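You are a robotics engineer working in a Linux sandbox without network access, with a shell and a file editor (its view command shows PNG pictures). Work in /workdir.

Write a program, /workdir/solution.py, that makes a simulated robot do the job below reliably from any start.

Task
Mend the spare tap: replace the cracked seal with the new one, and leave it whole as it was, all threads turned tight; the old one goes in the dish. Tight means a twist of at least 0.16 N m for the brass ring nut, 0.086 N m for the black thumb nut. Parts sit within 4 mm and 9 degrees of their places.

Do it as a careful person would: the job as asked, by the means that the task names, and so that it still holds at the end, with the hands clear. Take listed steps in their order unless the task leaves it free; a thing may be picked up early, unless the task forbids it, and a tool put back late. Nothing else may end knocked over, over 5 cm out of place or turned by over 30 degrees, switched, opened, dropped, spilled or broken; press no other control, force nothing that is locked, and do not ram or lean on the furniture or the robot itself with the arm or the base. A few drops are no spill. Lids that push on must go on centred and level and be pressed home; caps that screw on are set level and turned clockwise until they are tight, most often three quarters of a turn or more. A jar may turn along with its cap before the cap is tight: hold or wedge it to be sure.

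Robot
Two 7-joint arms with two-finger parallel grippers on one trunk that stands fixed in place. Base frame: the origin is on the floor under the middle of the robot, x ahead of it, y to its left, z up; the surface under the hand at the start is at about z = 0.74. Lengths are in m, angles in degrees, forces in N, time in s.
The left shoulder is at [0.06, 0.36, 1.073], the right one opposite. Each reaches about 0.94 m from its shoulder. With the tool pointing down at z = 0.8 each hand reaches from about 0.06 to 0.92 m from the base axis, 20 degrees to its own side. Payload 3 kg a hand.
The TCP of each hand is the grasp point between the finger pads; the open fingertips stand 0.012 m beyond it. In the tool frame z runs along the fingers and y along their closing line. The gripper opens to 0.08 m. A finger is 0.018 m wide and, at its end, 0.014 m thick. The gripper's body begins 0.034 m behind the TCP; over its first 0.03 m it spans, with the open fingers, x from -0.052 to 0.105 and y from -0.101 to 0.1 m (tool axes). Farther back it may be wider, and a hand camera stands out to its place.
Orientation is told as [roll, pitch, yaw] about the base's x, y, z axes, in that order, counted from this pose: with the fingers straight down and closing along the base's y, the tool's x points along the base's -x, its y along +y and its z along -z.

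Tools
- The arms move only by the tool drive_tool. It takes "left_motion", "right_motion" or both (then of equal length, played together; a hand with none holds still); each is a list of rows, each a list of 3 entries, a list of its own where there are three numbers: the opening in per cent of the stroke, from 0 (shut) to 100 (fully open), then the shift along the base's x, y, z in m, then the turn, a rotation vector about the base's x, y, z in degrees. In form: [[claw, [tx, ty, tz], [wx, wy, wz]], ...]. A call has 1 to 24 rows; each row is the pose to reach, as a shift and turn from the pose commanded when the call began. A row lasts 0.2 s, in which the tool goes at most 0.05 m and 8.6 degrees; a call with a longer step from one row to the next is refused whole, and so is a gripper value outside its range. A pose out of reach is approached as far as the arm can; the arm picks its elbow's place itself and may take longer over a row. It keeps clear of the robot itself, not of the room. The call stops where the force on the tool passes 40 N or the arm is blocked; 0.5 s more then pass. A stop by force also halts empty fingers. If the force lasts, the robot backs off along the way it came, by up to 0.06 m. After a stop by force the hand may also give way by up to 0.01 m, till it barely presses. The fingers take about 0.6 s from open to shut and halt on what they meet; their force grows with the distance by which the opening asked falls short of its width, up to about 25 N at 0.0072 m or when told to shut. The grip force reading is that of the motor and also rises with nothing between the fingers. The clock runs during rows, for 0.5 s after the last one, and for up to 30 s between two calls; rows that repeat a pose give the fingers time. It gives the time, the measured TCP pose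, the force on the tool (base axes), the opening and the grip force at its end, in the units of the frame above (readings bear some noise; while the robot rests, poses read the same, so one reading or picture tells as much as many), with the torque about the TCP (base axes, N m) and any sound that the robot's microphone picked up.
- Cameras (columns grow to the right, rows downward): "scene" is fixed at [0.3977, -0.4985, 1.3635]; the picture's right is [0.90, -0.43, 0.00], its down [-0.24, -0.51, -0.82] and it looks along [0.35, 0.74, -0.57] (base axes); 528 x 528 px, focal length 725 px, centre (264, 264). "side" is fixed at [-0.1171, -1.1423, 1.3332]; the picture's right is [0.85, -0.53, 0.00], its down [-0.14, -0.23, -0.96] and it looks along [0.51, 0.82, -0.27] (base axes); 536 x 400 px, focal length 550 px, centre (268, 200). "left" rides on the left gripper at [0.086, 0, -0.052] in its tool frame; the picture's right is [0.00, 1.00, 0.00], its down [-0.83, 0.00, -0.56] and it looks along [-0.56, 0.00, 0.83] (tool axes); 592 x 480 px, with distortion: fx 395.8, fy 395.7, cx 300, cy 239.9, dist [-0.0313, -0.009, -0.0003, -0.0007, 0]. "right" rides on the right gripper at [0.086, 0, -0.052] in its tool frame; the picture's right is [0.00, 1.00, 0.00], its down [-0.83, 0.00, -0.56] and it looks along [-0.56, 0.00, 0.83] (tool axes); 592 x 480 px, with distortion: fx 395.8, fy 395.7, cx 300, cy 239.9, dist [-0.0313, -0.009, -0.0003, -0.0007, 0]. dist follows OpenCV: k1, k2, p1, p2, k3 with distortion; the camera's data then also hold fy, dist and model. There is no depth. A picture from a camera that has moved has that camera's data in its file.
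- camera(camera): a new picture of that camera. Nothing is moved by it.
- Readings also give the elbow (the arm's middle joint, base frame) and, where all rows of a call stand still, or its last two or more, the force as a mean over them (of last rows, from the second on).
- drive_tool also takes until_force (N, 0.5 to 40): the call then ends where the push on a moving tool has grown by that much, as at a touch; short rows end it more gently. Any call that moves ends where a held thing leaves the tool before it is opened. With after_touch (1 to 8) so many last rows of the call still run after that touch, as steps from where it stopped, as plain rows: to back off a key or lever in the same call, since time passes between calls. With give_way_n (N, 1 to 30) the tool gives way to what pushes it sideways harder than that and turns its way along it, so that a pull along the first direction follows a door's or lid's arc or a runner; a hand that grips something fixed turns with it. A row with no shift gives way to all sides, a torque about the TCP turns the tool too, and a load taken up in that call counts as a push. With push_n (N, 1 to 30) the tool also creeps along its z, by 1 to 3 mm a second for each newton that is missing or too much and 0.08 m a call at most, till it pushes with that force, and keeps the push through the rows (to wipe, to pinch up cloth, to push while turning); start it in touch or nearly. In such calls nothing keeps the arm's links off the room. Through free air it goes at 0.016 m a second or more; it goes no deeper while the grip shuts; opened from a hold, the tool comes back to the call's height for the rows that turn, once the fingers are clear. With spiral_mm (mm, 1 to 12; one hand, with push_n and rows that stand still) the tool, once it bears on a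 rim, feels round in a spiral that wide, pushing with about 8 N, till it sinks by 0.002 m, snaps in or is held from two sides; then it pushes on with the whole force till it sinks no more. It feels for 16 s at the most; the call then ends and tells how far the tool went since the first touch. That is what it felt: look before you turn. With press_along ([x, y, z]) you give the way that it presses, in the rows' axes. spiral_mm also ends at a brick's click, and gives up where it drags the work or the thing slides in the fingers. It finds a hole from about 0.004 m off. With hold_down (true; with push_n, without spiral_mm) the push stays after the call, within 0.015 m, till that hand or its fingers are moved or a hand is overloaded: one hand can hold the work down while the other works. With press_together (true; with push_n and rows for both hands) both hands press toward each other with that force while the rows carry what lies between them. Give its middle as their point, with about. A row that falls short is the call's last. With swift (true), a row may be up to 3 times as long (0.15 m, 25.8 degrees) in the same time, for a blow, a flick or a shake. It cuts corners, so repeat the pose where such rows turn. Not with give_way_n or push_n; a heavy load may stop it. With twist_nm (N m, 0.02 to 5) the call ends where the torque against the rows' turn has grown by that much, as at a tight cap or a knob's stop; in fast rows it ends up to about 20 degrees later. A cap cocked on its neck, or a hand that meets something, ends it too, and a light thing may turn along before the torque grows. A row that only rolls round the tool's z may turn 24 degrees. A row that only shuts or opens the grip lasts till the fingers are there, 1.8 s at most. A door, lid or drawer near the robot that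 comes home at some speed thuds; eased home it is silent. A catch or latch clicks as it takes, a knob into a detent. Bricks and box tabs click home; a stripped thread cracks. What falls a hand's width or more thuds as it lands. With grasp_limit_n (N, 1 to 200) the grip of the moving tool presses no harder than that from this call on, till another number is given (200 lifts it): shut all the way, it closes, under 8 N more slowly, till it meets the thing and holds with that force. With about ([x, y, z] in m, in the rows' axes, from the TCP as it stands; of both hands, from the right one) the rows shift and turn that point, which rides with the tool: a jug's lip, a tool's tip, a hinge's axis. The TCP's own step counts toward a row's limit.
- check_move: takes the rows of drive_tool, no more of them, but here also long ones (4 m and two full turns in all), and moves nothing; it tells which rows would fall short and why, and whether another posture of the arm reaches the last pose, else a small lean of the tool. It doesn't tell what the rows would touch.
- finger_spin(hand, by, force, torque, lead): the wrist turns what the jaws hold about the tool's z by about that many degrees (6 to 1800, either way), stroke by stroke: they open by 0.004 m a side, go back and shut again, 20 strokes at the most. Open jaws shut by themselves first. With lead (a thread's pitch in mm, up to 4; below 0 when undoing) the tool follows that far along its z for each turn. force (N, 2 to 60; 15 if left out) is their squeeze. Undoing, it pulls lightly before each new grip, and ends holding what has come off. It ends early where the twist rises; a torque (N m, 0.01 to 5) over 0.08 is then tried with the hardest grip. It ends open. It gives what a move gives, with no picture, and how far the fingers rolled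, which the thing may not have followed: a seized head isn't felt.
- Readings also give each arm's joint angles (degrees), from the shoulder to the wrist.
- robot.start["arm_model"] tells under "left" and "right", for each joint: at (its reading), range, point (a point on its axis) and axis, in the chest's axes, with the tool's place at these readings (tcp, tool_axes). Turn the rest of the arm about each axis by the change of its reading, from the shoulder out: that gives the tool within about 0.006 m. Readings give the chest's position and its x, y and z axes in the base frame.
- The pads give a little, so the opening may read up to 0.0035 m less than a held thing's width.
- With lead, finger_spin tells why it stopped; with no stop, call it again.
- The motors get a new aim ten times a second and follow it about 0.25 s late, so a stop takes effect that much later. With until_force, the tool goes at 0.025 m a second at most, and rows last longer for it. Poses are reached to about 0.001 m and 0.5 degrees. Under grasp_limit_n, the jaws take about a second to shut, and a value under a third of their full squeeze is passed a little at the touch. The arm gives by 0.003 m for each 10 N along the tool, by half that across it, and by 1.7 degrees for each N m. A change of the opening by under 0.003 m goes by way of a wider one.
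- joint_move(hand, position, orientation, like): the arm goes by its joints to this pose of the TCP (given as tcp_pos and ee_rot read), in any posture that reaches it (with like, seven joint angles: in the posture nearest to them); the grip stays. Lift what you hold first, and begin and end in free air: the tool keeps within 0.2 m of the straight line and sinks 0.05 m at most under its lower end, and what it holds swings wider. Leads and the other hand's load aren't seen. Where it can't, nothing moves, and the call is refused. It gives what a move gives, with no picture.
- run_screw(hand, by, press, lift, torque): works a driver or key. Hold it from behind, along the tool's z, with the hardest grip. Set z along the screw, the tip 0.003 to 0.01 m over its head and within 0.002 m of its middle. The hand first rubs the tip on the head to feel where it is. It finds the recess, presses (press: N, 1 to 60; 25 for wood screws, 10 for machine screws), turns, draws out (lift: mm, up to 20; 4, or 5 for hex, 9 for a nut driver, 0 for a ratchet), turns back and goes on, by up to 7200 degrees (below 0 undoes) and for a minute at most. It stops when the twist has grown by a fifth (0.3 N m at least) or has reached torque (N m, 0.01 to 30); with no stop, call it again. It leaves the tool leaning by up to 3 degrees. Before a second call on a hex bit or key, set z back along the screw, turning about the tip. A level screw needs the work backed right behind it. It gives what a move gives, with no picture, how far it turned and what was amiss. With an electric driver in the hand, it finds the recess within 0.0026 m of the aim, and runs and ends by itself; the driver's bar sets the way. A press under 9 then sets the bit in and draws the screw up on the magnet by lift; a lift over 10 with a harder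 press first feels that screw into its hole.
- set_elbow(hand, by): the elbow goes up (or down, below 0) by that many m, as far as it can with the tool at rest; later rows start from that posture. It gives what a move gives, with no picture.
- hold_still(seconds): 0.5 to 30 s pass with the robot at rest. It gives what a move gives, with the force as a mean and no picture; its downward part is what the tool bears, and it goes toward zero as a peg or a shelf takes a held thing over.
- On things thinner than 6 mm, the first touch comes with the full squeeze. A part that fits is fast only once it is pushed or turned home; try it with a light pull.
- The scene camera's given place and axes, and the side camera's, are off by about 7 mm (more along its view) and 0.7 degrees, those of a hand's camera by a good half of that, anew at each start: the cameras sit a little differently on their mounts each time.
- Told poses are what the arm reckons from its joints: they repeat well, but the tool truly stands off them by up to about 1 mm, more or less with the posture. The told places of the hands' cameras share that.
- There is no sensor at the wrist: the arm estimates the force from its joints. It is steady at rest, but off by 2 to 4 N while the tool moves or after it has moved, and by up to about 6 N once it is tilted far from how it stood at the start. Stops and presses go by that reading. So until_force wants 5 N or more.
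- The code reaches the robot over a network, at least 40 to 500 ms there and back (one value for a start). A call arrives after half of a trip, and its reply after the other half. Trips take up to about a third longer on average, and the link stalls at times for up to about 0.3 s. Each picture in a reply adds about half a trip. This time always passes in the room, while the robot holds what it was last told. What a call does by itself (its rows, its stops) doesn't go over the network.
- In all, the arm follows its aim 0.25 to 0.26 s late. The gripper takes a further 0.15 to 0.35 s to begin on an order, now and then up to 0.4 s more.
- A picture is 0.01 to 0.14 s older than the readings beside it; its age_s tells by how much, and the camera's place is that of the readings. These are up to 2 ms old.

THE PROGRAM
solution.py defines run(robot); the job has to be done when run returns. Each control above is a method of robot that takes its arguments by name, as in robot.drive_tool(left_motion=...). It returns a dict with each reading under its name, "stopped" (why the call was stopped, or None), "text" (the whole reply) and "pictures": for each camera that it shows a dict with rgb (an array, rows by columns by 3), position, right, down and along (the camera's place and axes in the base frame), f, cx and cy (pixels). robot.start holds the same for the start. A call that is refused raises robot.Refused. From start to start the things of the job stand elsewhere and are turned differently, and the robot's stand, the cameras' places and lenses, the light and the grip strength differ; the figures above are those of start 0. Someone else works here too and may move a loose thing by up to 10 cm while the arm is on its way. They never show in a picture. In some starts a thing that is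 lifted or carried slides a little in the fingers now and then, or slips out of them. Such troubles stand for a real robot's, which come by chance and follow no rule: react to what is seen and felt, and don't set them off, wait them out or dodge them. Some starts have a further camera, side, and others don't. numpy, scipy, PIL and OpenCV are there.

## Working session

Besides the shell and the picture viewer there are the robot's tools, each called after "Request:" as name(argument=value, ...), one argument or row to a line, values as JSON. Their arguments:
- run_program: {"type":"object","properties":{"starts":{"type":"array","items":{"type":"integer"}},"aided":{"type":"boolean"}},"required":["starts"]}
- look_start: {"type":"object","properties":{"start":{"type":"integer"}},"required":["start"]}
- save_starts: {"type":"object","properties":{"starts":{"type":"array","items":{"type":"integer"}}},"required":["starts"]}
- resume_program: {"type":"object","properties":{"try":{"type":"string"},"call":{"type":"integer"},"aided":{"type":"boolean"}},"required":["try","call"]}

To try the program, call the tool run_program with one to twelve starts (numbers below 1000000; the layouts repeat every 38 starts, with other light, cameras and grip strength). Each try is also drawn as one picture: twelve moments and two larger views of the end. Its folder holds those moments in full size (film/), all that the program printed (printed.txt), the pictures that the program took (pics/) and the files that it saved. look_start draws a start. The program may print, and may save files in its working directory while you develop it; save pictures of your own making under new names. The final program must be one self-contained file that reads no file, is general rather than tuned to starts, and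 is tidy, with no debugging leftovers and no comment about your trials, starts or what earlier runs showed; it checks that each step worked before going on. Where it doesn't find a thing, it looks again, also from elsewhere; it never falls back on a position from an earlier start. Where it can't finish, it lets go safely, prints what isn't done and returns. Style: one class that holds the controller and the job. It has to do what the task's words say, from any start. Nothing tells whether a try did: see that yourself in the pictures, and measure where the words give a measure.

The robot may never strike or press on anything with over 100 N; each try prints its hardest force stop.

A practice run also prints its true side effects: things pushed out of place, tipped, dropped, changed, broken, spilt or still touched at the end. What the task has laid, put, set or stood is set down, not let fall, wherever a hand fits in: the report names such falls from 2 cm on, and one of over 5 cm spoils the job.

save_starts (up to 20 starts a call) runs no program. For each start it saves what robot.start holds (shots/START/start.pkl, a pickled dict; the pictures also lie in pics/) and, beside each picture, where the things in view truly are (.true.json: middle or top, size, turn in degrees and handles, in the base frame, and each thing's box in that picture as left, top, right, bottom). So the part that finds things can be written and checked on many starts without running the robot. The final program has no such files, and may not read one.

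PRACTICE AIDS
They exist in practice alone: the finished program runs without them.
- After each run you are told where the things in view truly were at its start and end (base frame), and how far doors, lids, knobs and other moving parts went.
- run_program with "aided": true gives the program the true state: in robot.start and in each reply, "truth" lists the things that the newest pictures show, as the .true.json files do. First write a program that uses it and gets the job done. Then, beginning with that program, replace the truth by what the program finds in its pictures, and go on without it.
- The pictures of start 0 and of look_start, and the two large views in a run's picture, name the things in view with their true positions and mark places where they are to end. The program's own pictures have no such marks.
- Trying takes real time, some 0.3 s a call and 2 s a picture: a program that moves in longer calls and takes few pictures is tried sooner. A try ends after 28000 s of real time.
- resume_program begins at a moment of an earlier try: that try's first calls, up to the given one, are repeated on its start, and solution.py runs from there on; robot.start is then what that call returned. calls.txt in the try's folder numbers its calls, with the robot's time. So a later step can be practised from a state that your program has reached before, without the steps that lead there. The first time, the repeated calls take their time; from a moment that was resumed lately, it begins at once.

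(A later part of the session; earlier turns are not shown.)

```bash
cd /workdir && cat mk.sh && wc -l src/*.py && cat src/a_geom.py
```

```text
#!/bin/bash
cd /workdir
cat src/a_geom.py src/b_models.py src/c_job.py > core.py
if [ "$1" = final ]; then cp core.py solution.py; else cat core.py src/z_dev.py $1 > solution.py; fi
python3 -m pyflakes core.py 2>/dev/null; python3 -c "import core"
  325 src/a_geom.py
   87 src/b_models.py
  773 src/c_job.py
    5 src/y_survey.py
   63 src/z_dev.py
 1253 total
"""Mends the spare tap: takes it apart, swaps the seal and builds it up again.

The left hand does the work and finds everything with its own camera, by fitting edge models of
the parts to the pictures. A pose is a 4 x 4 matrix in the base frame. Hand poses have z up the
wrist and the camera on the -x side, so that the identity is "fingers straight down".
"""
from types import SimpleNamespace

import cv2
import numpy as np
from scipy.spatial import cKDTree
from scipy.spatial.transform import Rotation

MM = 0.001
UP = np.array([0.0, 0.0, 1.0])


# ---------------------------------------------------------------- poses

def pose(position=(0, 0, 0), yaw=0.0, lean=0.0):
    matrix = np.eye(4)
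    matrix[:3, :3] = Rotation.from_euler("yz", [lean, yaw], degrees=True).as_matrix()
    matrix[:3, 3] = position
    return matrix


def nudged(matrix, step):
    """The pose shifted by step[:3] (m) and turned about its origin by step[3:] (rad)."""
    result = matrix.copy()
    result[:3, 3] += step[:3]
    result[:3, :3] = cv2.Rodrigues(np.asarray(step[3:], float))[0] @ matrix[:3, :3]
    return result


def raised(matrix, by):
    return nudged(matrix, [0, 0, by, 0, 0, 0])


def placed(matrix, points):
    return np.asarray(points, float) @ matrix[:3, :3].T + matrix[:3, 3]


def yaw_of(matrix):
    """The turn about the vertical, counted within the span that the left wrist can roll through."""
    return wrapped(np.degrees(np.arctan2(-matrix[0, 1], matrix[1, 1])) + 50) - 50


def tilt_of(matrix):
    return np.degrees(np.arccos(np.clip(matrix[2, 2], -1, 1)))


def heading(degrees):
    angle = np.radians(degrees)
    return np.stack([np.cos(angle), np.sin(angle), np.zeros_like(angle)], -1)


def wrapped(degrees, period=360.0):
    return (degrees + period / 2) % period - period / 2


def unit(vectors):
    return vectors / (np.linalg.norm(vectors, axis=-1, keepdims=True) + 1e-12)


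def rotation_between(start, end):
    return Rotation.from_matrix(end[:3, :3] @ start[:3, :3].T).as_rotvec(degrees=True)


def gap(first, second):
    """Distance (mm) and angle (degrees) between two poses."""
    return np.linalg.norm(first[:3, 3] - second[:3, 3]) / MM, np.linalg.norm(rotation_between(first, second))


def course(start, end, stride=0.04, swing=8.0):
    """Poses from start to end, at most stride (m) and swing (degrees) apart."""
    ends = np.array([[*p[:3, 3], yaw_of(p), *rotation_between(pose(), pose(yaw=-yaw_of(p)) @ p)] for p in (start, end)])
    change = ends[1] - ends[0]
    count = int(max(np.linalg.norm(change[:3]) / stride, np.linalg.norm(change[3:]) / swing)) + 1
    return [pose(row[:3], row[3]) @ nudged(pose(), [0, 0, 0, *np.radians(row[4:])])
            for row in np.linspace(*ends, count + 1)[1:]]


# ---------------------------------------------------------------- edge models
# A model has one row per edge point: place, tangent, the normals of the two faces that meet
# there, and whether the edge is sharp (else it shows only as an outline). Sizes are in mm.

def circle(radius, height, x=0.0, y=0.0, count=48):
    return radius * heading(np.arange(count) * 360.0 / count) + [x, y, height]


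def polygon(corners, height, spacing=2.5):
    corners = np.array([(x, y, height) for x, y in corners], float)
    sides = zip(corners, np.roll(corners, -1, 0))
    return np.vstack([np.linspace(a, b, max(1, round(np.linalg.norm(b - a) / spacing)), endpoint=False)
                      for a, b in sides])


def rectangle(length, width, height, x=0.0, corner=0.0, spacing=2.5):
    turns = np.linspace(0, 90, 4) if corner else [0]
    corners = [(x + sx * (length / 2 - corner), sy * (width / 2 - corner)) + corner * heading(start + turn)[:2]
               for start, sx, sy in ((0, 1, 1), (90, -1, 1), (180, -1, -1), (270, 1, -1)) for turn in turns]
    return polygon(corners, height, spacing)


def loft(*loops, rims=True):
    """Edges of the surface through anticlockwise loops, given up the outside and in over the top."""
    loops = np.array(loops) * MM
    along = np.roll(loops, -1, 1) - loops
    middle = loops + along / 2
    faces = unit(np.cross(along[:-1] + along[1:], np.diff(middle, axis=0)))
    top, sharp = np.tile(UP, (loops.shape[1], 1)), np.ones((loops.shape[1], 1))
    bore = len(faces) and loops[-1, 0, 2] < loops[-2, 0, 2]
    beside = [faces[0] if len(faces) else top, *faces, faces[-1] if bore else top]
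    rows = [np.hstack([middle[k], unit(along[k]), beside[k], beside[k + 1], sharp])
            for k in range(len(loops) if rims else 0)]
    for lower, upper, face in zip(loops, loops[1:], faces):
        before = np.roll(face, 1, 0)
        crease = np.sum(face * before, 1, keepdims=True) < 0.75
        count = int(np.linalg.norm(upper[0] - lower[0]) / (2.5 * MM))
        rows += [np.hstack([lower + (upper - lower) * (k + 0.5) / count, unit(upper - lower), face, before, crease])
                 for k in range(count)]
    return np.vstack(rows)


def lathe(*profile):
    return loft(*[circle(radius, height) for radius, height in profile])


def pipe(radius, *course):
    """Outline of a pipe whose middle runs through these (x, z) points."""
    rows = []
    for a, b in zip(course, course[1:]):
        a, b = np.array([a[0], 0.0, a[1]]), np.array([b[0], 0.0, b[1]])
        section = circle(radius, 0, count=32) @ np.array([np.cross([0, 1, 0], unit(b - a)), [0, 1, 0], unit(b - a)])
        rows.append(loft(a + section, b + section, rims=False))
    return np.vstack(rows)


def visible(model, where, eye):
    """Places and tangents of the model's edges that face an eye."""
    sight = (eye - where[:3, 3]) @ where[:3, :3] - model[:, :3]
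    first, second = (np.sum(sight * model[:, k:k + 3], 1) > 0 for k in (6, 9))
    shown = model[np.where(model[:, 12] > 0, first | second, first ^ second)]
    return shown[:, :3], shown[:, 3:6]


# ---------------------------------------------------------------- pictures

def make_view(picture):
    """A picture with its camera and the gradients of its brightness and colour."""
    told = np.eye(4)
    told[:3, :3] = Rotation.from_matrix(np.array([picture[k] for k in ("right", "down", "along")]).T).as_matrix()
    told[:3, 3] = picture["position"]
    logs = np.log(cv2.GaussianBlur(picture["rgb"].astype(np.float32), (0, 0), 0.8) + 16)
    colour = logs @ np.float32([[0.33, 0.5, 0.25], [0.34, 0, -0.5], [0.33, -0.5, 0.25]])
    slopes = np.dstack([cv2.Scharr(colour, -1, 1, 0), cv2.Scharr(colour, -1, 0, 1)]) / 32
    grain = float(np.percentile(np.linalg.norm(slopes, axis=2), 25))
    return SimpleNamespace(told=told, camera=told, colour=colour, slopes=slopes, faint=max(0.008, 2.5 * grain),
                           focal=np.array([picture["f"], picture.get("fy", picture["f"])]),
                           centre=np.array([picture["cx"], picture["cy"]]),
                           lens=picture.get("dist", np.zeros(5)), clear=np.ones(colour.shape[:2], np.float32))


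def project(view, points, camera=None):
    camera = view.camera if camera is None else camera
    local = (points - camera[:3, 3]) @ camera[:3, :3]
    x, y = np.moveaxis(np.clip(local[..., :2] / np.maximum(local[..., 2:], 1e-6), -1.2, 1.2), -1, 0)
    k1, k2, p1, p2, k3 = view.lens
    r = x * x + y * y
    gain = 1 + r * (k1 + r * (k2 + r * k3))
    bent = [x * gain + 2 * p1 * x * y + p2 * (r + 2 * x * x), y * gain + p1 * (r + 2 * y * y) + 2 * p2 * x * y]
    return np.stack(bent, -1) * view.focal + view.centre


def sample(image, pixels):
    pixels = np.asarray(pixels, np.float32)
    if image.ndim == 3 and image.shape[2] > 4:
        return np.concatenate([sample(np.ascontiguousarray(half), pixels) for half in np.dsplit(image, 2)], -1)
    if pixels.ndim == 2:
        return sample(image, pixels[None])[0]
    return cv2.remap(image, pixels[..., 0], pixels[..., 1], cv2.INTER_LINEAR)


def crossings(view, pixels, normals, reach):
    """Strength and offset of the picture's edges that cross each normal within reach pixels."""
    offsets = np.arange(-reach - 1, reach + 2, dtype=float)
    line = pixels[:, None] + offsets[:, None] * normals[:, None]
    slopes = sample(view.slopes, line)
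    nx, ny = normals[:, :1, None], normals[:, 1:, None]
    across = np.linalg.norm(slopes[..., :3] * nx + slopes[..., 3:] * ny, axis=2)
    along = np.linalg.norm(slopes[..., 3:] * nx - slopes[..., :3] * ny, axis=2)
    before, here, after = across[:, :-2], across[:, 1:-1], across[:, 2:]
    peak = (here > before) & (here >= after)
    strength = peak * here ** 2 / (here ** 2 + view.faint ** 2 + 9 * along[:, 1:-1] ** 2)
    shift = np.clip(0.5 * (after - before) / np.maximum(2 * here - before - after, 1e-9), -0.5, 0.5)
    return strength * sample(view.clear, line[:, 1:-1]), offsets[1:-1] + shift


def align(views, model, state, spread, search=True):
    """Fit a model to the views' edges; gives the unknowns and the share of edges that are met.

    state(unknowns) gives the model's pose and each view's camera. The unknowns start at zero and
    are expected within their spread.
    """
    spread, found = np.asarray(spread, float), np.zeros(len(spread))
    random = np.random.default_rng(0)
    for stage, blur in enumerate((2.0, 1.5, 1.0, 0.8)):
        states = [state(found + step) for step in np.vstack([0 * spread, np.diag(spread * 0.01)])]
        lines, in_view = [], 0.0
        for k, view in enumerate(views):
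            where, camera = states[0][0], states[0][1][k]
            points, tangents = visible(model, where, camera[:3, 3])
            pixels = project(view, placed(where, points), camera)
            inside = sample(view.clear, pixels) > 0.99
            in_view = max(in_view, inside.mean())
            if inside.sum() >= 8:
                points, tangents, pixels = points[inside], tangents[inside], pixels[inside]
                ahead = project(view, placed(where, points + tangents * 1e-4), camera)
                normals = unit(ahead - pixels) @ [[0, 1], [-1, 0]]
                moves = [np.sum((project(view, placed(w, points), c[k]) - pixels) * normals, 1) for w, c in states[1:]]
                lines.append((view, pixels, normals, np.array(moves).T * 100))
        if not lines:
            return found, 0.0
        jacobian = np.vstack([line[3] for line in lines])
        wide = search and stage < 2
        scale = (1.0, 0.3)[stage] if wide else 0.0
        reach = int(np.clip(2.2 * scale * np.percentile(np.linalg.norm(jacobian, axis=1), 90), 5, 45))
        strength, offset = (np.vstack(part) for part in zip(*[crossings(*line[:3], reach) for line in lines]))
        prior = found / spread
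        guesses = np.zeros((1, len(spread)))
        if wide:
            guesses = best_guesses(strength, jacobian, prior, scale, blur, random)
        step, share, _ = max((settle(strength, offset, jacobian, prior, guess, blur) for guess in guesses),
                             key=lambda result: result[2])
        found = found + step * spread
    return found, share * min(1.0, in_view / 0.7)


def best_guesses(strength, jacobian, prior, scale, blur, random):
    """A few promising steps, from random trials that close in on the best ones."""
    reach = strength.shape[1] // 2
    offsets = np.arange(-reach, reach + 1)
    table = np.max(strength[:, None, :] * np.exp(-0.5 * ((offsets[:, None] - offsets) / blur) ** 2), axis=2)
    rows = np.arange(len(table))
    whiten = np.linalg.cholesky(np.linalg.inv(jacobian.T @ jacobian / len(table) / (2 * blur) ** 2
                                              + np.eye(len(prior)) / (0.5 * scale) ** 2))

    def worth(steps):
        columns = np.clip(np.rint(steps @ jacobian.T).astype(int) + reach, 0, 2 * reach)
        return table[rows, columns].mean(1) - 0.004 * np.sum((steps + prior) ** 2, 1)

    steps = random.normal(size=(1500, len(prior))) * scale * random.uniform(0.2, 1.0, (1500, 1))
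    steps = steps[np.argsort(-worth(steps))[:24]]
    for size in (1.0, 0.7, 0.5):
        trials = steps[:, None] + random.normal(size=(len(steps), 24, len(prior))) @ whiten.T * size
        trials[:, 0] = steps
        steps = trials[np.arange(len(steps)), worth(trials.reshape(-1, len(prior))).reshape(len(steps), -1).argmax(1)]
    return steps[np.argsort(-worth(steps))[:5]]


def settle(strength, offset, jacobian, prior, step, blur):
    """Robust least squares from a step to the nearest edges."""
    for _ in range(8):
        pull = strength * np.exp(-0.5 * ((offset - (jacobian @ step)[:, None]) / blur) ** 2)
        weight = pull.max(1)
        target = np.sum(pull ** 2 * offset, 1) / (np.sum(pull ** 2, 1) + 1e-12)
        weighted = jacobian.T * weight / (2 * blur) ** 2
        step = np.linalg.solve(weighted @ jacobian + np.eye(len(step)), weighted @ target - prior)
    return step, weight.mean(), weight.mean() - 0.004 * np.sum((step + prior) ** 2)


def fit(views, model, guess, spread, search=True):
    """The model's pose near a guess; spread is in mm and degrees for the six freedoms."""
    spread = np.r_[np.array(spread[:3]) * MM, np.radians(spread[3:])]
    free = np.eye(6)[:, spread > 0]
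    cameras = [view.camera for view in views]
    found, share = align(views, model, lambda x: (nudged(guess, free @ x), cameras), spread[spread > 0], search)
    return nudged(guess, free @ found), share


def scan(view, model, centre, radius, yaws, count):
    """Likely poses of a model that stands upright within radius of centre, best first."""
    cell = 1.25 * MM
    level = model[(np.abs(model[:, 5]) < 0.1) & (model[:, 12] > 0) & (np.maximum(model[:, 8], model[:, 11]) > 0.9)]
    level = level[level[:, 2] > level[:, 2].max() - 3.5 * MM]
    height = level[:, 2].mean()
    half = int(np.abs(level[:, :2]).max() * 1.42 / cell) + 2
    steps = np.arange(-half - int(radius / cell), half + int(radius / cell) + 1) * cell
    grid = np.stack([*np.meshgrid(steps, steps, indexing="ij"), np.full((len(steps),) * 2, height)], -1) + centre
    pixels = project(view, grid)
    flat = sample(cv2.GaussianBlur(view.colour, (0, 0), 0.7), pixels)
    gx, gy = cv2.Scharr(flat, -1, 0, 1) / 32, cv2.Scharr(flat, -1, 1, 0) / 32
    gain = cv2.erode(sample(view.clear, pixels), np.ones((5, 5))) / (np.sum(gx * gx + gy * gy, 2) + 4 * view.faint ** 2)
    field = [np.sum(gy * gy - gx * gx, 2) * gain, np.sum(-2 * gx * gy, 2) * gain]
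    best, best_yaw = np.full(gain.shape, -1.0), np.zeros(gain.shape)
    for yaw in yaws:
        cells = tuple(np.rint(placed(pose(yaw=yaw), level[:, :3])[:, :2] / cell).astype(int).T + half)
        doubled = 2 * (np.arctan2(level[:, 4], level[:, 3]) + np.radians(yaw))
        score = 0
        for channel, weights in zip(field, (np.cos(doubled), np.sin(doubled))):
            kernel = np.zeros((2 * half + 1,) * 2, np.float32)
            np.add.at(kernel, cells, weights / len(level))
            score = score + cv2.filter2D(channel, -1, kernel, borderType=cv2.BORDER_CONSTANT)
        best_yaw[score > best] = yaw
        best = np.maximum(best, score)
    best[np.linalg.norm(grid[..., :2] - centre[:2], axis=2) > radius] = -1
    peaks = np.argwhere((best == cv2.dilate(best, np.ones((7, 7)))) & (best > 0.15))
    peaks = peaks[np.argsort(-best[tuple(peaks.T)])[:count]]
    return [pose(grid[i, j] - height * UP, best_yaw[i, j]) for i, j in peaks]


def table_spot(view, height):
    """Where the middle of the picture meets a level surface."""
    eye, along = view.camera[:3, 3], view.camera[:3, 2]
    return eye + along * (height - eye[2]) / along[2]


def bare_table(view, grey):
    """Mask of the picture's large smooth patches that have the table's hue."""
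    smooth = cv2.GaussianBlur(view.colour, (0, 0), 1.5)
    slope = np.linalg.norm(np.dstack([cv2.Scharr(smooth, -1, 1, 0), cv2.Scharr(smooth, -1, 0, 1)]), axis=2) / 32
    plain = (slope < 0.022) & (np.linalg.norm(smooth[..., 1:] - grey, axis=2) < 0.075) & (view.clear > 0)
    plain = cv2.morphologyEx(plain.astype(np.uint8), cv2.MORPH_OPEN, np.ones((5, 5)))
    _, labels, sizes, _ = cv2.connectedComponentsWithStats(plain)
    return (plain * (sizes[:, cv2.CC_STAT_AREA] > 6000)[labels]).astype(np.float32)
```

```bash
cd /workdir && cat src/b_models.py && cat src/z_dev.py src/y_survey.py
```

```text
# ---------------------------------------------------------------- the tap, its parts and the hand

PLATE = np.vstack([loft(rectangle(99.4, 129.4, 0.5, spacing=4), rectangle(99.4, 129.4, 15.3, spacing=4))]
                  + [loft(circle(3.9, 17, x, y, 16)) for x in (-38, 38) for y in (-53, 53)])
POST = np.vstack([lathe((18, 96.3), (16, 98.3)), lathe((13.2, 98.5), (13.2, 105.7), (11.2, 107.7)),
                  lathe((8.7, 107.7), (8.7, 112))])
DISH_RIM = rectangle(99.4, 84.4, 20, corner=12, spacing=4)
DISH = loft(DISH_RIM * [0.945, 0.935, 0.075], DISH_RIM, DISH_RIM * [0.945, 0.935, 1.1])
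SEAL = lathe((25, 0), (25, 9), (20.8, 9), (19.6, 7.7), (19.6, 1.2))
TUBE = pipe(8.1, (26, 23), (45, 23), (90, 57), (125, 57), (140, 45), (140, 18))
SPOUT = np.vstack([lathe((25, 0), (25, 45.5), (24.5, 46), (20.8, 46), (19.6, 44.8), (19.6, 1.2)), TUBE])
HEXAGON = 26 * heading(np.arange(6) * 60.0)[:, :2]
RING = np.vstack([loft(polygon(HEXAGON, 0), polygon(HEXAGON, 12)), lathe((18, 12), (18, 0))])
DOME = np.vstack([lathe((23.7, 0), (23.7, 7.7)), lathe((13.5, 12.5), (13.5, 1)),
                  loft(circle(23.7, 7.7), circle(22, 10.3), circle(19, 12.3), rims=False)])
LEVER = np.vstack([loft(rectangle(68, 15.7, 2.3, x=47.7), rectangle(68, 15.7, 7, x=47.7)),
                   loft(rectangle(65.5, 11.6, 9, x=46.7))])
HANDLE = np.vstack([lathe((14.3, 0), (14.3, 11), (13.6, 12)), loft(rectangle(9.7, 9.7, 12, spacing=1.5)), LEVER])
THUMB = lathe((10.5, 0.3), (10.5, 12.5), (9, 14))


def grip(place, width, yaw=0.0, lean=0.0, spare=16.0):
    """A way to hold a part: the hand's pose in the part's frame, the width held and the room left round it."""
    return SimpleNamespace(hand=pose(np.array(place) * MM, yaw, lean), width=width * MM, open=(width + spare) * MM)


def thing(model, turn, face, hue=None, **fitting):
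    """A thing that looks the same after a turn by so many degrees (0: after any turn).

    face is a circle on its top (radius, height); hue is the way its colour differs from the table's.
    Parts of the tap also have, in mm above the table: seat, the height of their underside when home;
    mouth, the heights between which they find their way onto the post; rest, how far they slide down.
    grips[0] is the grip for work on the tap, the others serve to shift a part on the table.
    """
    return SimpleNamespace(model=model, turn=turn, face=circle(*face, count=24) * MM, hue=hue, **fitting)


# A seal sits too deep on the post for an upright hand, so the hand leans beside the post.
LEAN_YAW = 120.0
SEAL_GRIPS = [grip((5, 0, 16), 48.7, lean=50), grip((0, 0, 14), 48.7),
              grip((0, 0, 16.5), 48.7, lean=22), grip((0, 0, 16.5), 48.7, lean=-18)]
RIM_GRIP = grip((0, 21.5, 14), 7.0, spare=9)
SEAL_FIT = dict(seat=31, mouth=(88, 82.5), rest=31, grips=SEAL_GRIPS)
THINGS = {
    "plate": thing(PLATE, 180, (42, 16), hue=(1, 0)),
    "dish": thing(DISH, 180, (36, 12), hue=(0.8, 0.6)),
    "old seal": thing(SEAL, 0, (22.8, 9), **SEAL_FIT),
    "new seal": thing(SEAL, 0, (22.8, 9), hue=(-1, 0), **SEAL_FIT),
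    "spout": thing(SPOUT, 360, (22.8, 46), seat=40, mouth=(88, 82), rest=40,
                   grips=[grip((55, 0, 32), 16.8, spare=22), grip((55, 0, 32), 16.8, yaw=180, spare=22)]),
    "ring nut": thing(RING, 60, (20.5, 12), hue=(0.9, -0.4), seat=86, mouth=(100, 94.5), rest=95,
                      grips=[grip((0, 0, 14), 51.3, yaw=30)], pitch=1.5, twist=0.3),
    "dome": thing(DOME, 0, (17, 12), seat=98, mouth=(108, 102), rest=98, grips=[grip((0, 0, 14), 46.2)]),
    "handle": thing(HANDLE, 360, (10, 12), seat=112, mouth=(124.5, 118), rest=112.5,
                    grips=[grip((0, 0, 14), 27.2, yaw=180), grip((0, 0, 14), 27.2)]),
    "thumb nut": thing(THUMB, 0, (5, 14), seat=124, mouth=(135, 129.5), rest=130,
                       grips=[grip((0, 0, 14.5), 20.0)], pitch=1.0, twist=0.16),
}
STACK = ["thumb nut", "handle", "dome", "ring nut", "spout"]
NUTS = ("thumb nut", "ring nut")
STUD_TOP = 133.5 * MM
THUMB_TOP = 138 * MM
FINGERTIP = 12 * MM


def block(xs, ys, zs):
    """Points on the faces of a box, given by its bounds in mm."""
    axes = [np.linspace(low, high, int((high - low) / 9) + 2) for low, high in (xs, ys, zs)]
    points = np.stack(np.meshgrid(*axes), -1).reshape(-1, 3)
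    return points[((points == points.min(0)) | (points == points.max(0))).any(1)] * MM


HAND_BODY = np.vstack([block((-20, 20), (-101, 101), (34, 70)), block((-32, 32), (-101, 101), (70, 110)),
                       block((20, 52), (-45, 45), (44, 110)), block((-106, -20), (-24, 24), (48, 90)),
                       block((-45, 45), (-45, 45), (110, 190))])
FINGER = np.vstack([block((-9, 9), (0, 14), (-12, 6)), block((-10, 10), (4, 26), (6, 20)),
                    block((-12, 12), (10, 38), (20, 34))])


def fingers(opening):
    return [(FINGER + [0, opening / 2, 0]) * [1, side, 1] for side in (1, -1)]


def hand_points(opening):
    return np.vstack([HAND_BODY, *fingers(opening)])


import pickle as _pk, sys as _sys, time as _time
_LOG = open('log.txt', 'w')
_VIEWS = [0]
def _l(*a):
    print(*a, file=_LOG); _LOG.flush()
def _f(x, k=1): return '[' + ' '.join(f'{v:.{k}f}' for v in x) + ']'
def _p(W): return _f(W[:3, 3] * 1e3) + f' y{yaw_of(W):.1f} t{tilt_of(W):.1f}'
_KEY = {'new seal': 'new seal', 'old seal': 'cracked seal', 'spout': 'swivel spout', 'ring nut': 'brass ring nut', 'dome': 'chrome dome', 'handle': 'chrome handle', 'thumb nut': 'black thumb nut', 'dish': 'dish'}
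def _who(n=2):
    f = _sys._getframe(n); out = []
    while f and len(out) < 3:
        if f.f_code.co_name not in ('drive', '<listcomp>', 'persist', 'run', 'call', '_fit', '<genexpr>'): out.append(f.f_code.co_name)
        f = f.f_back
    return '<'.join(out)
class _Proxy:
    def __init__(s, r):
        s.r = r; s.start = r.start; s.Refused = r.Refused; s.n = 0; s.seen = {}; s.rec = open('rec.pkl', 'wb'); s.dump('start', {}, r.start)
    def dump(s, name, kw, rep):
        rep = dict(rep); P = {}
        for k, p in (rep.get('pictures') or {}).items():
            if k == 'left' and name == 'camera': P[k] = {**p, 'rgb': cv2.imencode('.png', p['rgb'])[1]}
        rep['pictures'] = P
        _pk.dump((name, kw, rep), s.rec); s.rec.flush()
    def __getattr__(s, name):
        def call(**kw):
            s.n += 1
            try: rep = getattr(s.r, name)(**kw)
            except Exception as e:
                _l(f'#{s.n} {name} REFUSED {e}'); raise
            s.dump(name, kw, rep)
            o = {k: (len(v) if 'motion' in k else v) for k, v in kw.items() if k not in ('hand', 'camera')}
            o = ' '.join(f'{k[:5]}={v}' for k, v in o.items())
            if name == 'camera': _VIEWS[0] = s.n; _l(f"#{s.n} LOOK {_who()}")
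            else:
                ex = [l for l in rep['text'].split('\n') if l.startswith(('heard', 'fingers rolled'))]
                _l(f"#{s.n} {rep['time']:.0f}s {_who()} {o} p{_f(np.array(rep['left_tcp_pos'])*1e3)} r{_f(rep['left_ee_rot'])} F{_f(rep['left_contact_force'],0)} Tz{rep['left_wrist_torque'][2]:.2f} w{rep['left_grip_width']*1e3:.1f} {ex or ''} {('STOP ' + rep['stopped'][:90]) if rep['stopped'] else ''}")
            T = rep.get('truth') or []
            for t in (T['things'] if isinstance(T, dict) else T):
                if 'centre' in t:
                    v = (tuple(t['centre']), t['yaw'], t.get('tilt'))
                    if s.seen.get(t['name'], v if t['name'] not in _KEY.values() else None) != v: _l(f"      T {t['name']} {_f(np.array(t['centre'])*1e3,0)} y{t['yaw']} t{t.get('tilt')} foot {t['foot_top_z'][0]}")
                    s.seen[t['name']] = v
            return rep
        return call
_fit0 = fit
_NAMES = {id(v): k for k, v in globals().items() if isinstance(v, np.ndarray)}
def _fit(views, model, guess, spread, search=True):
    W, q = _fit0(views, model, guess, spread, search)
    w = _who()
    if not w.startswith(('survey', 'find_plate')) and (q > 0.22 or not w.startswith('spot')): _l(f"      fit {w.split('<')[0]} {_NAMES.get(id(model))} {_p(W)} q{q:.2f} d{_f((W - guess)[:3, 3]*1e3)}")
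    return W, q
fit = _fit
def print(*a, file=None, _print=print):
    if file is None: _print('==', *a, file=_LOG); _LOG.flush()
    _print(*a, file=file)
def run(robot):
    m = TapMender(_Proxy(robot)); t = _time.time(); c = _time.process_time()
    try: m.run()
    finally:
        _l('tap', m.tap is not None and _p(m.tap), 'mount', _f(m.mount[:3, 3] * 1e3), {k: _p(v) for k, v in m.home.items() if k in ('handle', 'spout')})
        print(f"real {_time.time()-t:.0f}s cpu {_time.process_time()-c:.0f}s sim {m.reading['time']:.0f}s calls {m.robot.n}")
def run(robot):
    m = TapMender(_Proxy(robot)); t = _time.time()
    m.move_right_hand_aside(); m.survey()
    r = m.robot; m.robot = None; _pk.dump(m.__dict__, open('state.pkl', 'wb')); m.robot = r
    print(_p(m.tap), _f(m.mount[:3, 3] * 1e3), {k: _p(v) for k, v in {**m.lying, 'h': m.home['handle'], 's': m.home['spout']}.items()}, round(_time.time() - t), _time.process_time(), m.reading['time'])
```

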